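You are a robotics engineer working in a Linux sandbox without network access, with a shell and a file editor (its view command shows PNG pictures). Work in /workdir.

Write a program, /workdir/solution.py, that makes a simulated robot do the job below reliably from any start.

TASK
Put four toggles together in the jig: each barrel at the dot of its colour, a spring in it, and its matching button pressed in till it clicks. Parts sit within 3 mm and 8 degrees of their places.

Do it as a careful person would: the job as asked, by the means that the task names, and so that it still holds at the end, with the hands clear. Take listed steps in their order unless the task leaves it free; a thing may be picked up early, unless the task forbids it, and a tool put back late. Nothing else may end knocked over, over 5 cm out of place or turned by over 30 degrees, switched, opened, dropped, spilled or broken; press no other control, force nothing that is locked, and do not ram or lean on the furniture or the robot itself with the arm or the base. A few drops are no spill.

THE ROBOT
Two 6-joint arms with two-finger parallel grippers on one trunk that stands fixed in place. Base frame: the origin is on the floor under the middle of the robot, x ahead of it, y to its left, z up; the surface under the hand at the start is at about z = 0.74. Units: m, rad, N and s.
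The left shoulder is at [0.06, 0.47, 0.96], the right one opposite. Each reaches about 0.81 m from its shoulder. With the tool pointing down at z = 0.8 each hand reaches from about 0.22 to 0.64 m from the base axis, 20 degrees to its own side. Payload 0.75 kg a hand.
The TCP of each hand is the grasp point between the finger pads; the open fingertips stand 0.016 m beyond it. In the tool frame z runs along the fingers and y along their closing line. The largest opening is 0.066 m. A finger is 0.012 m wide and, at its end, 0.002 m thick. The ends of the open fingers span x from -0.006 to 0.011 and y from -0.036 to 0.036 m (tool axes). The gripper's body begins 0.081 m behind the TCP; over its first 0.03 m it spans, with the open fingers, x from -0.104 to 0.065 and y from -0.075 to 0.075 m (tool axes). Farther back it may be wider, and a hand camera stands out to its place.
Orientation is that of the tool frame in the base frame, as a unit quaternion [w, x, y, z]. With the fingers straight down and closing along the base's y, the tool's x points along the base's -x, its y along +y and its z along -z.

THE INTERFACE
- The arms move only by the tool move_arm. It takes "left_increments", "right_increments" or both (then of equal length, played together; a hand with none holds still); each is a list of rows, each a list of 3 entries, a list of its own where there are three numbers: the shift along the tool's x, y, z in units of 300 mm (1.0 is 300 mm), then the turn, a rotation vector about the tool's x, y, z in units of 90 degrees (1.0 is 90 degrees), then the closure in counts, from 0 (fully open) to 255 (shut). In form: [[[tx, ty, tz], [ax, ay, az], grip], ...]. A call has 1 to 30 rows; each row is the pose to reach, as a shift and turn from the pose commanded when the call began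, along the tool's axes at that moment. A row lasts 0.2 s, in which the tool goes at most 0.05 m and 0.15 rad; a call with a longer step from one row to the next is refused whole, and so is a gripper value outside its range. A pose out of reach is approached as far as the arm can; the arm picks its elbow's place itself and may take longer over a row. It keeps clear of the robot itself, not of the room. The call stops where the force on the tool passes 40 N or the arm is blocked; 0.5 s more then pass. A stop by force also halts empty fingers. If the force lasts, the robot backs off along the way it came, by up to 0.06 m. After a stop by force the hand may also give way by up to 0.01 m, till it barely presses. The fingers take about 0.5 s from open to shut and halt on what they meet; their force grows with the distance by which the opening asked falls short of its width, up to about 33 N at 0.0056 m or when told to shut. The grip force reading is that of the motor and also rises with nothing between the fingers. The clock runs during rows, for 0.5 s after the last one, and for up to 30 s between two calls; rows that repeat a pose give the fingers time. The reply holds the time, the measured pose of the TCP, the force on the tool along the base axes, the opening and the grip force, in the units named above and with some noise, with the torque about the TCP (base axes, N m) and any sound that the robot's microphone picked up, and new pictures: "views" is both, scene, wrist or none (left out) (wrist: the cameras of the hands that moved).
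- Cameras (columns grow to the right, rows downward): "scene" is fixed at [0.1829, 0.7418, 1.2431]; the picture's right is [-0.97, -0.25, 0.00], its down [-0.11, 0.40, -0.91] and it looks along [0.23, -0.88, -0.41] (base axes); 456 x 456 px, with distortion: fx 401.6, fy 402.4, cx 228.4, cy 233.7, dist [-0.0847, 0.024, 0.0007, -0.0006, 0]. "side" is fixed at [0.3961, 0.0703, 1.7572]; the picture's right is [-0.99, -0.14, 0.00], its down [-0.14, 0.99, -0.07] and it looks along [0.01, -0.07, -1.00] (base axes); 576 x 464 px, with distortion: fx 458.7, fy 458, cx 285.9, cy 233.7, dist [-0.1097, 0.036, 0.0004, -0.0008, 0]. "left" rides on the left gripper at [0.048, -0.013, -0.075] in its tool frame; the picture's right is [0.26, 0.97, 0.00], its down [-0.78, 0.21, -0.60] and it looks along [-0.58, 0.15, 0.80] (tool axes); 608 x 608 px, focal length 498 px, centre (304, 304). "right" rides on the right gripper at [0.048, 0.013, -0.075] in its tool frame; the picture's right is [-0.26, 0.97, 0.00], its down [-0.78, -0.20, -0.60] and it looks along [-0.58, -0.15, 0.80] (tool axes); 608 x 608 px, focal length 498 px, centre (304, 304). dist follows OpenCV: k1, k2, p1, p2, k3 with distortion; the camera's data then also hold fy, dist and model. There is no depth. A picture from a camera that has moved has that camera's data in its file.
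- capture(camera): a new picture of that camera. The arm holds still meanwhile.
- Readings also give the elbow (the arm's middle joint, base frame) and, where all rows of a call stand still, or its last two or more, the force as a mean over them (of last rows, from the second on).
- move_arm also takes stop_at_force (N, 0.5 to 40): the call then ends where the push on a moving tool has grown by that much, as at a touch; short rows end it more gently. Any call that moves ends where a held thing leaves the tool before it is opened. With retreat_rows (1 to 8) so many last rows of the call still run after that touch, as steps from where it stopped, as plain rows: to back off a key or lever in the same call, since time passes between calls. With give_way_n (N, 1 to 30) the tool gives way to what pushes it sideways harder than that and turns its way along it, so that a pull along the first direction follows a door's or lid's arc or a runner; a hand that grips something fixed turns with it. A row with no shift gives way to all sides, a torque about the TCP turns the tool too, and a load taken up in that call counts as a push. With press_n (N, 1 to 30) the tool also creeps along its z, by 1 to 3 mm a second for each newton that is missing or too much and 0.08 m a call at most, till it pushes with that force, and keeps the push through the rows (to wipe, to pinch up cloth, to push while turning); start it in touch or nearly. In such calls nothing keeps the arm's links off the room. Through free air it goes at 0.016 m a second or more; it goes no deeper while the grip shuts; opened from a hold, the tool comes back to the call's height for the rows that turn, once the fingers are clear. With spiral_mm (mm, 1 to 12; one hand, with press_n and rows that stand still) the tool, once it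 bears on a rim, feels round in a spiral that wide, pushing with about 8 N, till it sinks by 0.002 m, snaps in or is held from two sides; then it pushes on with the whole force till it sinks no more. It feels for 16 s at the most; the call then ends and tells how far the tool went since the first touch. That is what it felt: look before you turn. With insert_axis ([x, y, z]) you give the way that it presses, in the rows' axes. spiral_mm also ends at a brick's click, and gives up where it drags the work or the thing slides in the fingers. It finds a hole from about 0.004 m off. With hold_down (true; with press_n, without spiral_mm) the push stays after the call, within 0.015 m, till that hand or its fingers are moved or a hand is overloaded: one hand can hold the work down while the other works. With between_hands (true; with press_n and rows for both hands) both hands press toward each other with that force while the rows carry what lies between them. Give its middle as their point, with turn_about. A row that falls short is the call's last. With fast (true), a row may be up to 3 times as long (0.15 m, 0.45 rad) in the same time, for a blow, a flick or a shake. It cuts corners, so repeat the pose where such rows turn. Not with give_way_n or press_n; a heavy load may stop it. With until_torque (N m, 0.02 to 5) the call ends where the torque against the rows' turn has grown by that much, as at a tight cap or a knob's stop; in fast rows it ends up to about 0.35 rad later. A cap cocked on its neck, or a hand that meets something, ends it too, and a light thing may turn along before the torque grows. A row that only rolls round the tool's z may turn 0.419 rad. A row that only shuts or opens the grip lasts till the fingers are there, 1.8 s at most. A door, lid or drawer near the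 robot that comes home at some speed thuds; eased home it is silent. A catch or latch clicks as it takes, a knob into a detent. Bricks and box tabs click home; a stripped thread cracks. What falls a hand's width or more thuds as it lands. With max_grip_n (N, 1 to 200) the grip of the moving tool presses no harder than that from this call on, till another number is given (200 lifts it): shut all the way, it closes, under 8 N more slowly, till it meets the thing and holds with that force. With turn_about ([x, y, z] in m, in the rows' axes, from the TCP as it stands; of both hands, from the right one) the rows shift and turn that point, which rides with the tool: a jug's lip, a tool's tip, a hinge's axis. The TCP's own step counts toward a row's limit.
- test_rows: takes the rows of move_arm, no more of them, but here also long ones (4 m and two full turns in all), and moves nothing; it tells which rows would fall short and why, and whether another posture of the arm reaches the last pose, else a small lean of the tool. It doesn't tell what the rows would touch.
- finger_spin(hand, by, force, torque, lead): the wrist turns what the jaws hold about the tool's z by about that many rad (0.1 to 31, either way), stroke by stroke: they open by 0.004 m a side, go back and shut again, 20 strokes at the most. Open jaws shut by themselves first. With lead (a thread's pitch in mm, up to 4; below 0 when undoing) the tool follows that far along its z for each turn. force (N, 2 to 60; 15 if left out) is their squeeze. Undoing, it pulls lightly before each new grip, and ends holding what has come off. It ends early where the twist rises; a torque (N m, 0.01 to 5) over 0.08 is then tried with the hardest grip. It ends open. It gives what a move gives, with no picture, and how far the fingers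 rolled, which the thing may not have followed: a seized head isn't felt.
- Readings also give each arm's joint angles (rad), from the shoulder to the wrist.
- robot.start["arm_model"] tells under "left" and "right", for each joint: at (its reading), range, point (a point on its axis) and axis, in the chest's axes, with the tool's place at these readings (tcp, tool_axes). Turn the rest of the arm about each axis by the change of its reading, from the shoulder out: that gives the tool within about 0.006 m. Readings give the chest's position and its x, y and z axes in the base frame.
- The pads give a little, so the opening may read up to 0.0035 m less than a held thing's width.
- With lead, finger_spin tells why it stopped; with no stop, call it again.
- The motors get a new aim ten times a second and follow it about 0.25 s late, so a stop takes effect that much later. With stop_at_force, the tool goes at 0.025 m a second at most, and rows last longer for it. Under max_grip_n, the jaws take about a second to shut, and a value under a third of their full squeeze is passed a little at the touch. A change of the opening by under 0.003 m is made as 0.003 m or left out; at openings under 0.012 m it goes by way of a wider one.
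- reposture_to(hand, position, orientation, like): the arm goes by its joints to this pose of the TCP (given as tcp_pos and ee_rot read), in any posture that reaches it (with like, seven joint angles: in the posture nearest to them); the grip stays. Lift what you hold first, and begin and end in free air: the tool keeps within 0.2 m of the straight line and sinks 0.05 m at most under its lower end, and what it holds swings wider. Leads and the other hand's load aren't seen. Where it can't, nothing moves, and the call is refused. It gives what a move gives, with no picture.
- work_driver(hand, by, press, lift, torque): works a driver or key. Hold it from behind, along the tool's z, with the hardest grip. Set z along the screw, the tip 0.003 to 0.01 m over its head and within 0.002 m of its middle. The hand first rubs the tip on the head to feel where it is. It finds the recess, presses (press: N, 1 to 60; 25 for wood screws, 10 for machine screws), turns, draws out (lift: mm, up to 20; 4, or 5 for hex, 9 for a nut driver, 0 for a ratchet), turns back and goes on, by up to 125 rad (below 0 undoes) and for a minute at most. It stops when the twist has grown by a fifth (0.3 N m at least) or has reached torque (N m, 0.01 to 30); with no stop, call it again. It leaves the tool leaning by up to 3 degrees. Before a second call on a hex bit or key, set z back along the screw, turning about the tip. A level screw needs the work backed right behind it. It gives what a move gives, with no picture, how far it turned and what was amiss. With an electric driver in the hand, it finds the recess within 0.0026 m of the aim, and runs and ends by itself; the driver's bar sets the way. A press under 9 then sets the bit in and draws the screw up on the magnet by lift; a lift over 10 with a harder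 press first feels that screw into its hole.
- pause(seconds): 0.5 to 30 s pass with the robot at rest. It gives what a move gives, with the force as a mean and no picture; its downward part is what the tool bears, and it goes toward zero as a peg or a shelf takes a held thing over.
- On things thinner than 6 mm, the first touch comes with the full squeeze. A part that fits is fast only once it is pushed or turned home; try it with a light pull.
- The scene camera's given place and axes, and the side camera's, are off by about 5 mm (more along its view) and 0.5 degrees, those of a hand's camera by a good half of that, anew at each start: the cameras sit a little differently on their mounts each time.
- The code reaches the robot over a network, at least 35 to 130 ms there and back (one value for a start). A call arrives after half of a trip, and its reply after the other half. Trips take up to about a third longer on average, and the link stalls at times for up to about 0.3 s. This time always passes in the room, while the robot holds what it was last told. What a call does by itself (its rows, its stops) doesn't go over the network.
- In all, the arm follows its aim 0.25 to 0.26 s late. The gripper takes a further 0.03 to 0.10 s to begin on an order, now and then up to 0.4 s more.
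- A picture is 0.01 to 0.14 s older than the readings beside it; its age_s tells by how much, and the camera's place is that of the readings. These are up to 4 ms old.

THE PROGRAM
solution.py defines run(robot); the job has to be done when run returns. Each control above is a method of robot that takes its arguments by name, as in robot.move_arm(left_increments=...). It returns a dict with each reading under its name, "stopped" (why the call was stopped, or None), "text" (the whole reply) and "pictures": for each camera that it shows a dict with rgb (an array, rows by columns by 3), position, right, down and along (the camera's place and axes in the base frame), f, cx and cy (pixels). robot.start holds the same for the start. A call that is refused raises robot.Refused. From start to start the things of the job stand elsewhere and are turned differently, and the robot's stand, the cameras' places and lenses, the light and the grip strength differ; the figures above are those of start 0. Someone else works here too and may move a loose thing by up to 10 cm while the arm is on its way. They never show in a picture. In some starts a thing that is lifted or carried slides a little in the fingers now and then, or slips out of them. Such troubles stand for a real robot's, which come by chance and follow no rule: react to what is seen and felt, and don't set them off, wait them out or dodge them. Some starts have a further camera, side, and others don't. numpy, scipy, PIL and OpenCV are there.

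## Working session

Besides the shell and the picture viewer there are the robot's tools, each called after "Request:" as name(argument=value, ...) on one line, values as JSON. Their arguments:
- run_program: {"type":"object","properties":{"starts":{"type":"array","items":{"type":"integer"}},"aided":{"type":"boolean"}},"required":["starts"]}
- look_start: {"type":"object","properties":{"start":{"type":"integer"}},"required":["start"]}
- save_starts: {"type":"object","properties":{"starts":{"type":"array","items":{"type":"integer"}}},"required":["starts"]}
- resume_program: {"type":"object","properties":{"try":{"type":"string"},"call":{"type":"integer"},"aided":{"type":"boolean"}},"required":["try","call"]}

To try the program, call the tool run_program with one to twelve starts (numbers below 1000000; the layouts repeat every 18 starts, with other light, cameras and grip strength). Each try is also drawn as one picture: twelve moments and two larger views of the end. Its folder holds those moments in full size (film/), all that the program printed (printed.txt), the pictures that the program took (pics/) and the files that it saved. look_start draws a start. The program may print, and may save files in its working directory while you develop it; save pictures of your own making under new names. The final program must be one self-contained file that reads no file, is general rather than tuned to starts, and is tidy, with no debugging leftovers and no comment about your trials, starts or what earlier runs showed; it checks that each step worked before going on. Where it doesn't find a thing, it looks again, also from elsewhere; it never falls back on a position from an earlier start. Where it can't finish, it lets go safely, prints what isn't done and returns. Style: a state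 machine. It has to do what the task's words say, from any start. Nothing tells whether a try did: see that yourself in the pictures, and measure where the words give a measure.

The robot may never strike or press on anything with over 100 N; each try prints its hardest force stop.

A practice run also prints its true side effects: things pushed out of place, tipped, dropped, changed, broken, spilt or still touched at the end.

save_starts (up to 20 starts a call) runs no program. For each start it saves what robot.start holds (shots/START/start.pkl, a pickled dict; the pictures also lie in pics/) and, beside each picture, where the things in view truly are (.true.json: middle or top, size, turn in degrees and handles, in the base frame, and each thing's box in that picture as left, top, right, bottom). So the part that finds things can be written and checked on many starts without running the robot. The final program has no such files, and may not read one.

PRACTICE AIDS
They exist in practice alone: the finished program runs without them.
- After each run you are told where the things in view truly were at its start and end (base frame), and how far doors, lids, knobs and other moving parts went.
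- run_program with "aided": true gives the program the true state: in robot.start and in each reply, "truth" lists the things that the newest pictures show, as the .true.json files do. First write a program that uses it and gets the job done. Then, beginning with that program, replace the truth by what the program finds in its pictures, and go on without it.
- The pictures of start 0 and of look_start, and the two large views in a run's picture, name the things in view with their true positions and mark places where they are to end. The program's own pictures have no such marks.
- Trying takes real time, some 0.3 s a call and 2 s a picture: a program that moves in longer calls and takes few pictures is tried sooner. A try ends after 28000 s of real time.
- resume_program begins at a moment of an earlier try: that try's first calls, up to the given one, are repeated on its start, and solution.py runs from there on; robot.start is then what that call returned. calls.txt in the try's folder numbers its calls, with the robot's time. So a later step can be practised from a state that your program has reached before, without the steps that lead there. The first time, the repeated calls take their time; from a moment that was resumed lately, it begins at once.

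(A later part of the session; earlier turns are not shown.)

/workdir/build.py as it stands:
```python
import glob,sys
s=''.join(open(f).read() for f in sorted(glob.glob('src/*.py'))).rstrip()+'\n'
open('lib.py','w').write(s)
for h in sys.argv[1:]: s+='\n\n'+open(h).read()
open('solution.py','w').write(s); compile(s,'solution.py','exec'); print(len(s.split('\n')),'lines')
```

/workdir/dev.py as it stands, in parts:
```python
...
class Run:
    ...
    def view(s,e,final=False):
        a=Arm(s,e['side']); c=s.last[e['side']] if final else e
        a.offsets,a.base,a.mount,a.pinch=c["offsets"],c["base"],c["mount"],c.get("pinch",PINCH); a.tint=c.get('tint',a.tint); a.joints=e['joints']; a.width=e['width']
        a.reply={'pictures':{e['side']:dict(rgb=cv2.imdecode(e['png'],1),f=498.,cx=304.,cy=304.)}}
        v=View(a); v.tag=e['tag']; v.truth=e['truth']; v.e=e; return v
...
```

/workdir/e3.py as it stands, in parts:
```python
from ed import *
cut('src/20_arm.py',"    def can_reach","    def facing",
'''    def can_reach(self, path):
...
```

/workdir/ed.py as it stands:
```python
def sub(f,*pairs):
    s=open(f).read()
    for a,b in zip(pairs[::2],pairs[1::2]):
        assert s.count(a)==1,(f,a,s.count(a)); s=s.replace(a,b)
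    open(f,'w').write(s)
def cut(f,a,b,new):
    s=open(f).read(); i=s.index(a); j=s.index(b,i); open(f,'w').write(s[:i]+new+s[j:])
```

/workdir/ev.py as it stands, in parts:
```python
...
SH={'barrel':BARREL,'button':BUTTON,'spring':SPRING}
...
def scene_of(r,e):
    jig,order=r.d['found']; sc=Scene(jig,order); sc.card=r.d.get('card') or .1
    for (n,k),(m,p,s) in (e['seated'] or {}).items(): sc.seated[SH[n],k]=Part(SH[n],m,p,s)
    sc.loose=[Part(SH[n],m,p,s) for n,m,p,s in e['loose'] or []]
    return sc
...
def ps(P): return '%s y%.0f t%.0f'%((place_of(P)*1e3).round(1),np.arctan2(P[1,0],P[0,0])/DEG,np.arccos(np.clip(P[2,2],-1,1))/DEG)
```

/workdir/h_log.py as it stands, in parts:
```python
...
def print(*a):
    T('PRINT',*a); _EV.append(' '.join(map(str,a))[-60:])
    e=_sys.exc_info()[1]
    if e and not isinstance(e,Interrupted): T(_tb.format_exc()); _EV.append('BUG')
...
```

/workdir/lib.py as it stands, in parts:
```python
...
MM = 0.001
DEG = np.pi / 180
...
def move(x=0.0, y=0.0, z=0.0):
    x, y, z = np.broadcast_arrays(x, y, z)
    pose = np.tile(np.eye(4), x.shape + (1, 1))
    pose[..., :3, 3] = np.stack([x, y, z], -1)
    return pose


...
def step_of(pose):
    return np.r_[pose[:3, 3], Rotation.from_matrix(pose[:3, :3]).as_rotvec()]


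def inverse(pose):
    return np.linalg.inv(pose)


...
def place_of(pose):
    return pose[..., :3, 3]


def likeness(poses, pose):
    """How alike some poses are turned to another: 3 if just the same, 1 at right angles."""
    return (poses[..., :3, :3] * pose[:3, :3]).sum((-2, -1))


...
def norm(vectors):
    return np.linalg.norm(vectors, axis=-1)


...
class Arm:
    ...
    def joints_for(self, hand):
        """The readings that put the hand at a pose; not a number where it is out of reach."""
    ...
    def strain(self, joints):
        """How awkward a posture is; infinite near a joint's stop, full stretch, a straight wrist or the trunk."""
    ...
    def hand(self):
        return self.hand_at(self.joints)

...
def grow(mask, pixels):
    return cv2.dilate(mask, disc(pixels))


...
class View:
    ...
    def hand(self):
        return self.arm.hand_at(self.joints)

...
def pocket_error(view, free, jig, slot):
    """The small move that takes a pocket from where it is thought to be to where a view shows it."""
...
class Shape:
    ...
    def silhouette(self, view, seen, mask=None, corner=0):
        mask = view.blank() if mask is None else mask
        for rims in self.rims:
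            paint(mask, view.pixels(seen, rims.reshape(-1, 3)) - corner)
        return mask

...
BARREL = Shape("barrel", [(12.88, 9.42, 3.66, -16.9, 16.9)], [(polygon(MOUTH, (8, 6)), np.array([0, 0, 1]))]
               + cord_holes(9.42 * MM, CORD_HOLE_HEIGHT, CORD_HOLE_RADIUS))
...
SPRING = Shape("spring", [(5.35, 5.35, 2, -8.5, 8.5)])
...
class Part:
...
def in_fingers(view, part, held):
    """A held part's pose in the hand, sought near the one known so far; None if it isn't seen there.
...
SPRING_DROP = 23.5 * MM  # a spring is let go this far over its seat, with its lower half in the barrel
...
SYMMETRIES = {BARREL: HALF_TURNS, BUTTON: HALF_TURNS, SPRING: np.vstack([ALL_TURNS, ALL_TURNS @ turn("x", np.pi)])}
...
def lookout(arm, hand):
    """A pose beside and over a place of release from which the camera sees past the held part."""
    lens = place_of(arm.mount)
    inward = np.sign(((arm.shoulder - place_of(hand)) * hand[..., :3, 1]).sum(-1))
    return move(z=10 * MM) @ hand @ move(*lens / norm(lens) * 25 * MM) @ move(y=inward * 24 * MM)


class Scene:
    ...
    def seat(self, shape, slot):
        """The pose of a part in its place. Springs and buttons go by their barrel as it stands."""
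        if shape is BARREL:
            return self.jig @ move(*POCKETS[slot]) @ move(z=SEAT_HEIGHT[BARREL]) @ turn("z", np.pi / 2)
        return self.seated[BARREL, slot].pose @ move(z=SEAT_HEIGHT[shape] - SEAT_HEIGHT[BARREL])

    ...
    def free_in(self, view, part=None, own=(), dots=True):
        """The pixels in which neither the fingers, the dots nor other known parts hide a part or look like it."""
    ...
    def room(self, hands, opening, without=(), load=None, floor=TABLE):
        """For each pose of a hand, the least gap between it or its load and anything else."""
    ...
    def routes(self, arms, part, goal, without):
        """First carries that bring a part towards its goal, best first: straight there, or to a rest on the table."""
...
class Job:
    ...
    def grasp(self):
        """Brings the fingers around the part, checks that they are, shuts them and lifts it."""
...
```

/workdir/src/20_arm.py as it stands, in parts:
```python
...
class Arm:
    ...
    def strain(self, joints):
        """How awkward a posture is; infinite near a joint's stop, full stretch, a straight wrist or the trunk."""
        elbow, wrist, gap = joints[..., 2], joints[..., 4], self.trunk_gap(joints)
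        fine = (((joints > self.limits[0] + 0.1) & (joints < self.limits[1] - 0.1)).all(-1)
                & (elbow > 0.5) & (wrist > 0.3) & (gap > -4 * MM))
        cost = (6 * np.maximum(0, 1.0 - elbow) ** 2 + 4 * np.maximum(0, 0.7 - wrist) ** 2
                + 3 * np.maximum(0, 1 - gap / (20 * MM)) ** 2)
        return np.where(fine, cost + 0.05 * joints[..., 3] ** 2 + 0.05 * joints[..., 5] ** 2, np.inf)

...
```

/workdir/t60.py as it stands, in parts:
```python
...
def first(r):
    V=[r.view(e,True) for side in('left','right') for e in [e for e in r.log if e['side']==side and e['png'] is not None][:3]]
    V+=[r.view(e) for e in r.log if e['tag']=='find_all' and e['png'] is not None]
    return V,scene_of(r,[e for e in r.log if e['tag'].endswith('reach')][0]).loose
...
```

Request:
run_program(starts=[2016,2017,2018,2019,2020,2021], aided=true)

```text
start 2016: the program ran to its end; ended at 1162 s after 602 calls; force stops 0; side effects: none; picture: runs/028_start2016/film.png
truly, at the start (base frame, m): red toggle barrel middle [0.504, 0.196, 0.757], turned -98.0 degrees; toggle spring middle [0.394, 0.058, 0.753], turned -102.0 degrees; yellow toggle barrel middle [0.399, 0.172, 0.757], turned -70.0 degrees; toggle spring middle [0.387, 0.023, 0.753], turned -102.0 degrees; green toggle barrel middle [0.318, 0.016, 0.757], turned -69.0 degrees; toggle spring middle [0.379, -0.012, 0.753], turned -102.0 degrees; blue toggle barrel middle [0.308, -0.032, 0.757], turned 36.0 degrees; toggle spring middle [0.371, -0.047, 0.753], turned -102.0 degrees; red toggle button middle [0.394, -0.189, 0.759], turned -116.0 degrees; yellow toggle button middle [0.458, -0.167, 0.759], turned -116.0 degrees; green toggle button middle [0.415, -0.146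, 0.759], turned -116.0 degrees; blue toggle button middle [0.437, -0.21, 0.759], turned -116.0 degrees; spring holder middle [0.383, 0.005, 0.744], turned -102.0 degrees; button holder middle [0.426, -0.178, 0.745], turned -116.0 degrees; strap buckle middle [0.36, -0.282, 0.746], turned -82.0 degrees; oval cord lock middle [0.5, -0.282, 0.746], turned -160.0 degrees
truly, at the end (base frame, m): red toggle barrel middle [0.538, 0.067, 0.765], turned -90.0 degrees; yellow toggle barrel middle [0.538, 0.015, 0.765], turned -90.0 degrees; green toggle barrel middle [0.537, -0.037, 0.765], turned -90.0 degrees; toggle spring middle [0.537, -0.036, 0.759], turned -135.0 degrees; blue toggle barrel middle [0.538, -0.089, 0.765], turned -90.0 degrees; red toggle button middle [0.538, 0.067, 0.782], turned 90.0 degrees; yellow toggle button middle [0.538, 0.015, 0.782], turned 89.0 degrees; green toggle button middle [0.537, -0.037, 0.782], turned -89.0 degrees; blue toggle button middle [0.538, -0.089, 0.782], turned -90.0 degrees; sample case middle [0.43, -0.51, 0.75], turned -90.0 degrees; white cord reel middle [0.468, 0.37, 0.761], turned -90.0 degrees; half-round ring middle [0.43, -0.338, 0.745], turned -105.0 degrees; strap buckle middle [0.36, -0.282, 0.746], turned -82.0 degrees; orange cord reel middle [0.529, 0.37, 0.761], turned -90.0 degrees; folded green shorts middle [0.547, 0.613, 0.763], turned -89.0 degrees; reel holder middle [0.56, 0.45, 0.762], turned 0.0 degrees
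real 693 cpu 62 MB 347 ba1:set_down | ba1:set_down | ba1:set_down | ba1:set_down | ba1:set_down | ba1:set_down | bu0:set_down | bu1:set_down | All four toggles are put together.

start 2017: the program ran to its end; ended at 802 s after 419 calls; force stops 0; side effects: none; picture: runs/028_start2017/film.png
truly, at the start (base frame, m): red toggle barrel middle [0.594, 0.228, 0.757], turned 60.0 degrees; toggle spring middle [0.405, 0.106, 0.753], turned -89.0 degrees; yellow toggle barrel middle [0.413, 0.233, 0.757], turned 178.0 degrees; toggle spring middle [0.406, 0.07, 0.753], turned -89.0 degrees; green toggle barrel middle [0.315, 0.09, 0.757], turned -86.0 degrees; toggle spring middle [0.407, 0.034, 0.753], turned -89.0 degrees; blue toggle barrel middle [0.333, 0.034, 0.757], turned 96.0 degrees; toggle spring middle [0.408, -0.002, 0.753], turned -89.0 degrees; red toggle button middle [0.337, -0.129, 0.759], turned -122.0 degrees; yellow toggle button middle [0.403, -0.114, 0.759], turned -122.0 degrees; green toggle button middle [0.362, -0.088, 0.759], turned -122.0 degrees; blue toggle button middle [0.377, -0.154, 0.759], turned -122.0 degrees; button holder middle [0.37, -0.121, 0.745], turned -122.0 degrees; strap buckle middle [0.36, -0.232, 0.746], turned -82.0 degrees; oval cord lock middle [0.5, -0.232, 0.746], turned -160.0 degrees; half-round ring middle [0.43, -0.288, 0.745], turned -105.0 degrees
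truly, at the end (base frame, m): red toggle barrel middle [0.539, 0.118, 0.765], turned 90.0 degrees; toggle spring middle [0.538, -0.038, 0.759], turned -74.0 degrees; yellow toggle barrel middle [0.538, 0.066, 0.765], turned -91.0 degrees; green toggle barrel middle [0.538, 0.014, 0.765], turned -90.0 degrees; toggle spring middle [0.537, 0.065, 0.759], turned -106.0 degrees; blue toggle barrel middle [0.538, -0.039, 0.765], turned 90.0 degrees; toggle spring middle [0.538, 0.117, 0.759], turned -119.0 degrees; red toggle button middle [0.539, 0.118, 0.782], turned -90.0 degrees; yellow toggle button middle [0.538, 0.066, 0.782], turned -92.0 degrees; green toggle button middle [0.538, 0.014, 0.782], turned -92.0 degrees; blue toggle button middle [0.538, -0.039, 0.782], turned -90.0 degrees; sample case middle [0.43, -0.46, 0.75], turned -90.0 degrees; white cord reel middle [0.468, 0.42, 0.761], turned -90.0 degrees; orange cord reel middle [0.529, 0.42, 0.761], turned -90.0 degrees; half-round ring middle [0.43, -0.288, 0.745], turned -105.0 degrees; reel holder middle [0.56, 0.5, 0.762], turned 0.0 degrees
real 473 cpu 44 MB 306 All four toggles are put together.

start 2018: the program ran to its end; ended at 1123 s after 527 calls; force stops 0; side effects: none; picture: runs/028_start2018/film.png
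truly, at the start (base frame, m): red toggle barrel middle [0.533, 0.176, 0.757], turned 60.0 degrees; toggle spring middle [0.447, 0.043, 0.753], turned -94.0 degrees; yellow toggle barrel middle [0.361, 0.139, 0.757], turned 48.0 degrees; toggle spring middle [0.445, 0.007, 0.753], turned -94.0 degrees; green toggle barrel middle [0.42, 0.182, 0.757], turned -58.0 degrees; toggle spring middle [0.442, -0.028, 0.753], turned -94.0 degrees; blue toggle barrel middle [0.326, 0.054, 0.757], turned 133.0 degrees; toggle spring middle [0.44, -0.064, 0.753], turned -94.0 degrees; red toggle button middle [0.419, -0.217, 0.759], turned -63.0 degrees; yellow toggle button middle [0.44, -0.152, 0.759], turned -63.0 degrees; green toggle button middle [0.397, -0.174, 0.759], turned -63.0 degrees; blue toggle button middle [0.462, -0.195, 0.759], turned -63.0 degrees; spring holder middle [0.443, -0.01, 0.744], turned -94.0 degrees; white cord reel middle [0.468, 0.37, 0.761], turned -90.0 degrees; button holder middle [0.429, -0.184, 0.745], turned -63.0 degrees; orange cord reel middle [0.529, 0.37, 0.761], turned -90.0 degrees
truly, at the end (base frame, m): red toggle barrel middle [0.538, 0.067, 0.765], turned 89.0 degrees; toggle spring middle [0.539, 0.015, 0.759], turned -76.0 degrees; yellow toggle barrel middle [0.538, 0.015, 0.765], turned 90.0 degrees; toggle spring middle [0.538, -0.036, 0.759], turned -105.0 degrees; green toggle barrel middle [0.538, -0.036, 0.765], turned 90.0 degrees; toggle spring middle [0.537, -0.089, 0.759], turned -43.0 degrees; blue toggle barrel middle [0.537, -0.089, 0.765], turned 90.0 degrees; toggle spring middle [0.539, 0.067, 0.759], turned -129.0 degrees; red toggle button middle [0.538, 0.067, 0.782], turned 88.0 degrees; yellow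 toggle button middle [0.538, 0.015, 0.782], turned 89.0 degrees; green toggle button middle [0.538, -0.036, 0.782], turned 91.0 degrees; blue toggle button middle [0.537, -0.089, 0.782], turned -90.0 degrees; sample case middle [0.43, -0.51, 0.75], turned -90.0 degrees; white cord reel middle [0.468, 0.37, 0.761], turned -90.0 degrees; half-round ring middle [0.43, -0.338, 0.745], turned -105.0 degrees; strap buckle middle [0.36, -0.282, 0.746], turned -82.0 degrees
real 698 cpu 117 MB 343 ba1:survey | ba1:set_down | ba2:set_down | sp2:examine | sp3:examine | bu0:set_down | bu1:set_down | All four toggles are put together.

start 2019: the program ran to its end; ended at 1116 s after 498 calls; force stops 0; side effects: none; picture: runs/028_start2019/film.png
truly, at the start (base frame, m): red toggle barrel middle [0.515, 0.113, 0.757], turned 89.0 degrees; toggle spring middle [0.244, 0.091, 0.753], turned -87.0 degrees; yellow toggle barrel middle [0.319, 0.242, 0.757], turned 79.0 degrees; toggle spring middle [0.246, 0.055, 0.753], turned -87.0 degrees; green toggle barrel middle [0.376, 0.217, 0.757], turned -100.0 degrees; toggle spring middle [0.247, 0.019, 0.753], turned -87.0 degrees; blue toggle barrel middle [0.254, 0.183, 0.757], turned -179.0 degrees; toggle spring middle [0.249, -0.017, 0.753], turned -87.0 degrees; red toggle button middle [0.302, -0.141, 0.759], turned -82.0 degrees; yellow toggle button middle [0.343, -0.087, 0.759], turned -82.0 degrees; green toggle button middle [0.295, -0.093, 0.759], turned -82.0 degrees; blue toggle button middle [0.349, -0.134, 0.759], turned -82.0 degrees; white cord reel middle [0.368, 0.42, 0.761], turned -90.0 degrees; orange cord reel middle [0.429, 0.42, 0.761], turned -90.0 degrees; red cord reel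 middle [0.491, 0.42, 0.761], turned -90.0 degrees; button holder middle [0.322, -0.114, 0.745], turned -82.0 degrees
truly, at the end (base frame, m): red toggle barrel middle [0.438, 0.118, 0.765], turned 89.0 degrees; toggle spring middle [0.437, 0.013, 0.759], turned -40.0 degrees; yellow toggle barrel middle [0.438, 0.066, 0.765], turned 90.0 degrees; toggle spring middle [0.438, -0.038, 0.759], turned -135.0 degrees; green toggle barrel middle [0.437, 0.013, 0.765], turned -90.0 degrees; toggle spring middle [0.439, 0.066, 0.759], turned -46.0 degrees; blue toggle barrel middle [0.439, -0.037, 0.765], turned -90.0 degrees; toggle spring middle [0.438, 0.117, 0.759], turned -49.0 degrees; red toggle button middle [0.438, 0.118, 0.782], turned -91.0 degrees; yellow toggle button middle [0.438, 0.066, 0.782], turned -91.0 degrees; green toggle button middle [0.437, 0.013, 0.782], turned -90.0 degrees; blue toggle button middle [0.439, -0.037, 0.782], turned -90.0 degrees; sample case middle [0.33, -0.46, 0.75], turned -90.0 degrees; white cord reel middle [0.368, 0.42, 0.761], turned -90.0 degrees; orange cord reel middle [0.429, 0.42, 0.761], turned -90.0 degrees; reel holder middle [0.46, 0.5, 0.762], turned 0.0 degrees
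real 684 cpu 146 MB 346 ba0:survey | sp0:examine | sp1:examine | sp2:examine | sp3:examine | All four toggles are put together.

start 2020: the program ran to its end; ended at 997 s after 482 calls; force stops 0; side effects: none; picture: runs/028_start2020/film.png
truly, at the start (base frame, m): red toggle barrel middle [0.387, 0.147, 0.757], turned -52.0 degrees; toggle spring middle [0.349, 0.054, 0.753], turned -57.0 degrees; yellow toggle barrel middle [0.382, 0.203, 0.757], turned -62.0 degrees; toggle spring middle [0.368, 0.023, 0.753], turned -57.0 degrees; green toggle barrel middle [0.465, 0.119, 0.757], turned -119.0 degrees; toggle spring middle [0.388, -0.007, 0.753], turned -57.0 degrees; blue toggle barrel middle [0.302, 0.173, 0.757], turned -114.0 degrees; toggle spring middle [0.407, -0.037, 0.753], turned -57.0 degrees; red toggle button middle [0.409, -0.195, 0.759], turned -99.0 degrees; yellow toggle button middle [0.464, -0.155, 0.759], turned -99.0 degrees; green toggle button middle [0.416, -0.148, 0.759], turned -99.0 degrees; blue toggle button middle [0.457, -0.202, 0.759], turned -99.0 degrees; spring holder middle [0.378, 0.008, 0.744], turned -57.0 degrees; white cord reel middle [0.468, 0.37, 0.761], turned -90.0 degrees; button holder middle [0.436, -0.175, 0.745], turned -99.0 degrees; orange cord reel middle [0.529, 0.37, 0.761], turned -90.0 degrees
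truly, at the end (base frame, m): red toggle barrel middle [0.538, 0.068, 0.765], turned -90.0 degrees; yellow toggle barrel middle [0.537, 0.015, 0.765], turned 90.0 degrees; toggle spring middle [0.538, -0.035, 0.759], turned -24.0 degrees; green toggle barrel middle [0.539, -0.035, 0.765], turned 90.0 degrees; blue toggle barrel middle [0.538, -0.087, 0.765], turned -90.0 degrees; red toggle button middle [0.538, 0.068, 0.782], turned 91.0 degrees; yellow toggle button middle [0.537, 0.015, 0.782], turned 89.0 degrees; green toggle button middle [0.539, -0.035, 0.782], turned -89.0 degrees; blue toggle button middle [0.538, -0.087, 0.782], turned -90.0 degrees; sample case middle [0.43, -0.51, 0.75], turned -90.0 degrees; white cord reel middle [0.468, 0.37, 0.761], turned -90.0 degrees; half-round ring middle [0.43, -0.338, 0.745], turned -105.0 degrees; strap buckle middle [0.36, -0.282, 0.746], turned -82.0 degrees; orange cord reel middle [0.529, 0.37, 0.761], turned -90.0 degrees; folded green shorts middle [0.546, 0.613, 0.763], turned -89.0 degrees; reel holder middle [0.56, 0.45, 0.762], turned 0.0 degrees
real 596 cpu 53 MB 315 ba2:set_down | bu0:set_down | bu1:set_down | All four toggles are put together.

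start 2021: the program ran to its end; ended at 1129 s after 541 calls; force stops 0; side effects: none; picture: runs/028_start2021/film.png
truly, at the start (base frame, m): red toggle barrel middle [0.547, 0.113, 0.757], turned -146.0 degrees; toggle spring middle [0.412, -0.022, 0.753], turned -106.0 degrees; yellow toggle barrel middle [0.382, 0.13, 0.757], turned -88.0 degrees; toggle spring middle [0.402, -0.057, 0.753], turned -106.0 degrees; green toggle barrel middle [0.504, 0.098, 0.757], turned -80.0 degrees; toggle spring middle [0.393, -0.091, 0.753], turned -106.0 degrees; blue toggle barrel middle [0.437, 0.106, 0.757], turned 63.0 degrees; toggle spring middle [0.383, -0.126, 0.753], turned -106.0 degrees; red toggle button middle [0.345, -0.262, 0.759], turned -69.0 degrees; yellow toggle button middle [0.373, -0.2, 0.759], turned -69.0 degrees; green toggle button middle [0.328, -0.217, 0.759], turned -69.0 degrees; blue toggle button middle [0.39, -0.245, 0.759], turned -69.0 degrees; button holder middle [0.359, -0.231, 0.745], turned -69.0 degrees; strap buckle middle [0.36, -0.332, 0.746], turned -82.0 degrees; spring holder middle [0.398, -0.074, 0.744], turned -106.0 degrees; oval cord lock middle [0.5, -0.332, 0.746], turned -160.0 degrees
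truly, at the end (base frame, m): red toggle barrel middle [0.538, 0.017, 0.765], turned -90.0 degrees; toggle spring middle [0.537, -0.034, 0.759], turned -121.0 degrees; yellow toggle barrel middle [0.538, -0.034, 0.765], turned -91.0 degrees; green toggle barrel middle [0.538, -0.085, 0.765], turned 90.0 degrees; blue toggle barrel middle [0.538, -0.138, 0.765], turned 90.0 degrees; red toggle button middle [0.538, 0.017, 0.782], turned 90.0 degrees; yellow toggle button middle [0.538, -0.034, 0.782], turned 88.0 degrees; green toggle button middle [0.538, -0.085, 0.782], turned 90.0 degrees; blue toggle button middle [0.538, -0.138, 0.782], turned -92.0 degrees; sample case middle [0.43, -0.56, 0.75], turned -90.0 degrees; half-round ring middle [0.43, -0.388, 0.745], turned -105.0 degrees; strap buckle middle [0.36, -0.332, 0.746], turned -82.0 degrees; white cord reel middle [0.468, 0.32, 0.761], turned -90.0 degrees; folded green shorts middle [0.547, 0.563, 0.763], turned -89.0 degrees; folded green shorts middle [0.533, 0.553, 0.747], turned -91.0 degrees; oval cord lock middle [0.5, -0.332, 0.746], turned -160.0 degrees
real 694 cpu 95 MB 344 ba0:set_down | ba2:set_down | ba2:survey | sp3:examine | bu0:set_down | All four toggles are put together.
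```

```bash
cd /workdir && awk '/yellow barrel slot 1/{f=1} /green barrel slot 2/{f=0} f' runs/028_start2016/trace.txt | cut -c1-170 | head -64; head -8 runs/028_start2016/trace.txt | cut -c1-150
```

```text
== yellow barrel slot 1 left cost 1.3 yaw 20>0 tilt 35>35 w26 
ba1:reach call 85 real 125
    measure yellow barrel [405.4 173.  757.4] y-69 t0 k0 s0.96 | err[0.3 1.2 0.4] dy1 tt0
ba1:grasp call 86 real 127
    settle [-0.4 -0.2 -0.5]
    measure yellow barrel [404.9 172.8 757.9] y-69 t0 k0 s0.93 | err[-0.2  1.   0.9] dy1 tt0
ba1:carry call 92 real 133
    in_fingers d [-0.2  0.  -0.3  0.3 -0.3  0.3] s1 w24.8 | err[-0.6  0.  -0.4] dy-1 tt1
ba1:insert call 93 real 136
ba1:set_down call 94 real 139
    in_fingers d [-0.1  0.   0.1  0.1  0.2 -0. ] s1 w24.8 | err[-0.6  0.9  0.1] dy-0 tt0
    settle [ 2.2 -2.2  3.8]
    lower F3 miss [ 0.5 -0.3 -0.6] force [-0.4  1.2  6.2]
== yellow barrel slot 1 left cost 1.0 yaw -30>0 tilt 35>35 w26 
ba1:reach call 103 real 149
    measure yellow barrel [420.6 -80.2 756.1] y-120 t0 k0 s0.97 | err[-0.1  0.9 -0.9] dy0 tt0
ba1:grasp call 104 real 151
    settle [ 0.7  0.3 -0.4]
    measure yellow barrel [420.1 -80.4 756.4] y-120 t0 k0 s0.92 | err[-0.7  0.7 -0.6] dy-0 tt0
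ba1:carry call 112 real 160
    in_fingers d [ 0.1  0.   0.2 -0.   0.1 -0.1] s1 w24.8 | err[-0.2  0.7 -0.2] dy1 tt0
ba1:insert call 113 real 163
    settle [0.5 0.3 1.2]
    in_fingers d [-0.  -0.  -0.1  0.7 -0.1  0.5] s1 w24.8 | err[-0.2  0.4 -0.3] dy-1 tt0
    lower F0 miss [0.4 0.5 2.1] force [-3.5  5.7  1.2]
    lower F0 miss [ 1.2 -0.8  3.2] force [-7.9 10.7  4.7]
    lower F0 miss [ 1.2 -0.9  6.2] force [-5.5  7.4  6.6]
    in_fingers d [-0.   0.   0.  -0.1 -0.  -0. ] s1 w24.8 | err[ 0.3  0.2 -0.7] dy-1 tt1
ba1:set_down call 126 real 179
    in_fingers d [ 0.1  0.   0.  -0.4  0.2 -0.5] s1 w24.8 | err[-0.   1.4 -0.7] dy0 tt1
    settle [-0.2 -0.1  0.2]
    lower F3 miss [-0.2  0.1 -0.3] force [ 0.5 -1.7  6.2]
== yellow barrel slot 1 left cost 1.0 yaw -90>0 tilt 35>35 w26 
ba1:reach call 135 real 191
    measure yellow barrel [420.7 -80.3 756.3] y-180 t0 k0 s0.96 | err[-0.   0.8 -0.7] dy0 tt0
ba1:grasp call 136 real 193
    settle [ 0.8 -0.2  0.2]
    measure yellow barrel [420.7 -80.3 756.4] y-180 t0 k0 s0.93 | err[-0.   0.9 -0.6] dy0 tt0
ba1:carry call 143 real 200
    in_fingers d [ 0.2 -0.  -0.2  0.6  0.2  0. ] s1 w24.8 | err[-0.5  0.1 -0.1] dy-0 tt1
ba1:insert call 144 real 205
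ba1:set_down call 145 real 206
    in_fingers d [ 1.3  0.1  3.5 -0.6 -1.6  0.5] s1 w24.8 | err[-0.   0.9 -0. ] dy-0 tt2
    settle [-0.2 -0.3  0.5]
    lower F3 miss [-0.1  0.5 -0.4] force [1.1 0.3 6.5]
== yellow barrel slot 1 left cost 1.0 yaw -90>0 tilt 35>35 w26 
ba1:reach call 154 real 219
    measure yellow barrel [420.5 -79.1 756.4] y-179 t0 k0 s0.96 | err[-0.2  1.  -0.6] dy1 tt0
ba1:grasp call 155 real 221
    settle [-0.8  0.4  0.7]
    measure yellow barrel [420.5 -79.2 756.5] y-179 t0 k0 s0.94 | err[-0.2  0.9 -0.5] dy0 tt0
ba1:carry call 162 real 229
    in_fingers d [ 0.1 -0.   0.1  1.   0.3 -0.2] s1 w25.0 | err[-0.2  0.5  0.2] dy-0 tt1
ba1:insert call 163 real 234
ba1:set_down call 164 real 235
    in_fingers d [ 0.1  0.  -0.   0.   0.1 -0. ] s1 w25.0 | err[-0.4  1.3 -0.6] dy-0 tt1
    settle [-0.  -0.3  1.2]
    lower F3 miss [ 0.7  0.4 -0.5] force [-3.2  3.2  7.2]
== yellow barrel slot 1 left cost 1.0 yaw -90>0 tilt 35>35 w26 
ba1:reach call 173 real 247
    measure yellow barrel [422.1 -79.9 756.7] y-179 t0 k0 s0.95 | err[-0.6  1.3 -0.3] dy0 tt0
ba1:grasp call 174 real 249
    settle [-1.   0.8 -1.8]
    measure yellow barrel [421.8 -80.  756.4] y-179 t0 k0 s0.91 | err[-1.   1.1 -0.6] dy0 tt0
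calibrate call 0 real 0
    fit_arm left n7 0.44 off [-0.8  0.3 -0.1  2.3 -1.7 -2. ] base [-6.6 34.8  3.8]
    fit_arm right n7 0.32 off [ 2.3  0.2 -0.2 -0.3 -2.3  1.9] base [-15.2 -31.3   0.8]
    fit_arm left n7 0.44 off [-0.8  0.3 -0.1  2.3 -1.7 -2. ] base [0.  1.1 3.8]
    fit_arm right n7 0.32 off [ 0.3  0.2 -0.2 -0.3 -2.3  1.9] base [ 0.  -1.1  0.8]
    find_card 0.165 jig [544.6  -9.8 758. ] y0 t0
    take_stock rba [511 195] 0.95; yba [405 172] 0.95; bba [314 -31] 0.90; rbu [ 401 -188] 0.90; ybu [ 465 -167] 0.89; gba [325  14] 0.89; bbu [ 444 -
find_all call 44 real 74
```

```bash
cd /workdir && cat > t72.py <<'E'
from t60 import *
r=Run('028_start2016')
for e in r.log:
    if e['tag']=='ba1:carry' and e['png'] is not None:
        a=r.view(e).arm; sc=scene_of(r,e)
        alike=sc.seat(BARREL,1)@SYMMETRIES[BARREL]; seat=alike[likeness(alike,a.hand@e['held']).argmax()]
        h=move(z=2*MM)@seat@inverse(e['held'])
        J=a.joints_for(np.array([h,move(z=20*MM)@h,lookout(a,h)]))
        print(e['call'],ps(h),J[:,[2,4]].round(2).tolist(),a.strain(J).round(2),'%.1f'%(sc.room(h,.036,[])*1e3))
E
timeout 100 python3 t72.py
```

```text
93 [544.7  16.2 775.1] y-180 t145 [[0.74, 0.99], [0.74, 1.02], [1.04, 0.9]] [0.49 0.48 0.11] 10.1
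113 [545.3  16.2 775.3] y-180 t145 [[0.74, 0.98], [0.74, 1.01], [1.04, 0.9]] [0.49 0.48 0.11] 10.1
144 [544.8  16.2 776.1] y-180 t145 [[0.75, 0.99], [0.75, 1.01], [1.04, 0.9]] [0.48 0.47 0.11] 10.1
163 [544.2  16.2 776.6] y-180 t145 [[0.75, 0.98], [0.75, 1.01], [1.04, 0.9]] [0.46 0.46 0.11] 10.1
183 [543.6  16.2 774.6] y-180 t145 [[0.75, 0.98], [0.75, 1.01], [1.04, 0.9]] [0.46 0.45 0.11] 10.3
215 [544.8  16.2 776. ] y-180 t145 [[0.74, 0.99], [0.74, 1.02], [1.04, 0.9]] [0.49 0.48 0.11] 10.1
235 [544.1  16.2 776.7] y-180 t145 [[0.75, 0.98], [0.75, 1.01], [1.04, 0.9]] [0.46 0.46 0.11] 10.1
```

```bash
cd /workdir && cat > t72.py <<'E'
from t60 import *
r=Run('028_start2016')
for e in r.log:
    if e['tag']=='ba1:carry' and e['png'] is not None:
        v=r.view(e); a=v.arm; sc=scene_of(r,e); held=in_fingers(v,Part(BARREL,'yellow',np.eye(4)),e['held'])
        past=1-grow(BARREL.silhouette(v,inverse(a.mount)@held),5)
        C=pocket_error(v,sc.free_in(v,dots=False)&past,sc.jig,1)
        alike=sc.seat(BARREL,1)@SYMMETRIES[BARREL]; seat=alike[likeness(alike,a.hand@held).argmax()]
        h=C@move(z=2*MM)@seat@inverse(held)
        H=np.array([h,move(z=20*MM)@h,lookout(a,h)]); J=a.joints_for(H)
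        print(e['call'],((place_of(C@seat)-place_of(seat))*1e3).round(1),(step_of(C)[3:]/DEG).round(2),J[:,[2,4]].round(2).tolist(),a.strain(J).round(2),'%.1f'%(sc.room(h,.036,[])*1e3))
E
timeout 100 python3 t72.py
```

```text
93 [-0.4  0.3  0.4] [ 0.03 -0.02  0.07] [[0.73, 1.0], [0.73, 1.03], [1.03, 0.91]] [ inf 0.52 0.11] 10.0
113 [-0.5  0.2  0.6] [ 0.03 -0.05  0.18] [[0.75, 0.98], [0.75, 1.01], [1.04, 0.9]] [0.47 0.46 0.11] 10.0
144 [-0.5  0.3  0.4] [ 0.06 -0.04  0.15] [[0.73, 1.0], [0.73, 1.03], [1.03, 0.92]] [ inf 0.53 0.11] 10.0
163 [-0.4  0.2  0.3] [ 0.09 -0.03  0.11] [[0.72, 1.01], [0.72, 1.04], [1.02, 0.93]] [ inf 0.54 0.11] 10.4
183 [-0.5  0.2  0.4] [ 0.03 -0.02  0.12] [[0.75, 0.99], [0.75, 1.02], [1.04, 0.91]] [0.48 0.47 0.11] 11.0
215 [-0.3  0.2  0.6] [ 0.09 -0.02  0.09] [[0.7, 1.03], [0.7, 1.06], [1.0, 0.94]] [ inf 0.64 0.11] 10.4
235 [-0.4  0.5  0.6] [ 0.08 -0.02  0.13] [[0.74, 1.0], [0.74, 1.03], [1.03, 0.92]] [0.5  0.49 0.11] 10.5
```

```bash
cd /workdir && cat > t73.py <<'E'
from t60 import *
import glob
for name in sys.argv[1:]:
    r=Run(name); L=[e for e in r.log if e['tag'].endswith('reach')]
    arms=[r.view([e for e in r.log if e['side']==s and e['png'] is not None][-1]).arm for s in('left','right')]
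    FV,_=first(r); out=[]; done=set()
    for e in L:
        t=e['tag'][:3]
        if t in done: continue
        done.add(t); sc=scene_of(r,e); sc.views=FV; sh=SH[e['part'][0]]; slot=int(t[2])
        p=min(sc.loose,key=lambda p:norm(p.place-place_of(e['part'][2])))
        st=next(sc.routes(arms,p,move(z=SPRING_DROP if sh is SPRING else 0)@sc.seat(sh,slot),[p]+[q for (_,k),q in sc.seated.items() if k==slot]),None)
        if st is None: out.append('NONE'); continue
        J=st.arm.joints_for(np.array([st.start@st.grasp.hand,st.goal@st.grasp.hand])); sl=np.minimum(J-st.arm.limits[0],st.arm.limits[1]-J).min()
        out.append('%s%.1f%s%s'%(st.arm.side[0],st.cost,'' if st.final else 'V','(%.2f)'%sl if sl<.15 else ''))
    print(name[9:],' '.join(out),flush=True); del r,FV; gc.collect()
E
R="028_start2016 028_start2017 028_start2018 028_start2020 028_start2021 026_start2011 026_start2015 024_start2008"
timeout 250 python3 t73.py $R
cat > e1.py <<'E'
from ed import *
sub('src/20_arm.py','''        fine = (((joints > self.limits[0] + 0.1) & (joints < self.limits[1] - 0.1)).all(-1)
                & (elbow > 0.5) & (wrist > 0.3) & (gap > -4 * MM))
        cost = (6 * np.maximum(0, 1.0 - elbow) ** 2 + 4 * np.maximum(0, 0.7 - wrist) ** 2
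                + 3 * np.maximum(0, 1 - gap / (20 * MM)) ** 2)
''','''        to_stop = np.minimum(joints - self.limits[0], self.limits[1] - joints).min(-1)
        fine = (to_stop > 0.06) & (elbow > 0.5) & (wrist > 0.3) & (gap > -4 * MM)
        cost = (400 * np.maximum(0, 0.14 - to_stop) ** 2 + 6 * np.maximum(0, 1.0 - elbow) ** 2
                + 4 * np.maximum(0, 0.7 - wrist) ** 2 + 3 * np.maximum(0, 1 - gap / (20 * MM)) ** 2)
''')
E
python3 e1.py && python3 build.py h_log.py; timeout 250 python3 t73.py $R
```

```text
2016 l0.4 l1.3(0.10) r1.7 r0.3 l0.4 l0.7 r0.6 r0.2 r1.5V r2.2V r0.8 r0.3
2017 l0.1 l0.4 l1.1(0.13) r0.6 l0.1 l0.4 l0.8 r0.5 l0.5 l0.6 l0.9 r0.7
2018 l0.3 l2.2V l1.7V r0.1 l0.3 l0.7 r0.4 r0.1 r1.4V r2.1V r1.1(0.12) r0.3
2020 l0.5 l1.2(0.13) l1.7V r1.8 l0.3 l0.8 r0.6 r0.3 r1.4V r2.1V r0.8 r0.2
2021 l1.6(0.11) r2.2(0.12) l1.3V r1.9(0.15) l0.7 r0.6 r0.4 r0.1 r2.2V r1.2 r0.7 r0.3
2011 r1.1 r0.1 r1.0(0.10) r0.2 r0.4 r0.2 r0.2 r0.2 r1.0 r0.4 r0.5 r0.3
2015 l1.9(0.14) r0.3 r0.2 r0.3 r0.4 r0.4 r0.2 r0.3 r0.4 r0.2 r0.2 r0.2
2008 l0.9 r1.1(0.12) r1.0 r1.2 l0.6 r0.6 r0.3 r0.1 r2.0V r1.0 r0.5 r0.2
1941 lines
2016 l0.4 l1.4(0.13) r1.7 r0.3 l0.4 l0.7 r0.6 r0.2 r1.5V r2.3V r0.8 r0.3
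2017 l0.1 l0.4 l1.2(0.13) r0.6 l0.1 l0.4 l0.8 r0.5 l0.5 l0.6 l0.9 r0.7
2018 l0.3 l2.2V l1.7V r0.1 l0.3 l0.7 r0.4 r0.1 r1.4V r2.1V r1.2(0.12) r0.3
2020 l0.5 l1.2(0.13) l1.7V r1.8 l0.3 l0.8 r0.6 r0.3 r1.4V r2.1V r0.8 r0.2
2021 l1.9(0.11) r2.5(0.12) l1.3V r1.9(0.15) l0.7 r0.6 r0.4 r0.1 r2.2V r1.2 r0.7 r0.3
2011 r1.1 r0.1 r1.0 r0.2 r0.4 r0.2 r0.2 r0.2 r1.0 r0.4 r0.5 r0.3
2015 l1.9(0.14) r0.3 r0.2 r0.3 r0.4 r0.4 r0.2 r0.3 r0.4 r0.2 r0.2 r0.2
2008 l0.9 r1.3(0.12) r1.0 r1.2 l0.6 r0.6 r0.3 r0.1 r2.0V r1.0 r0.5 r0.2
```

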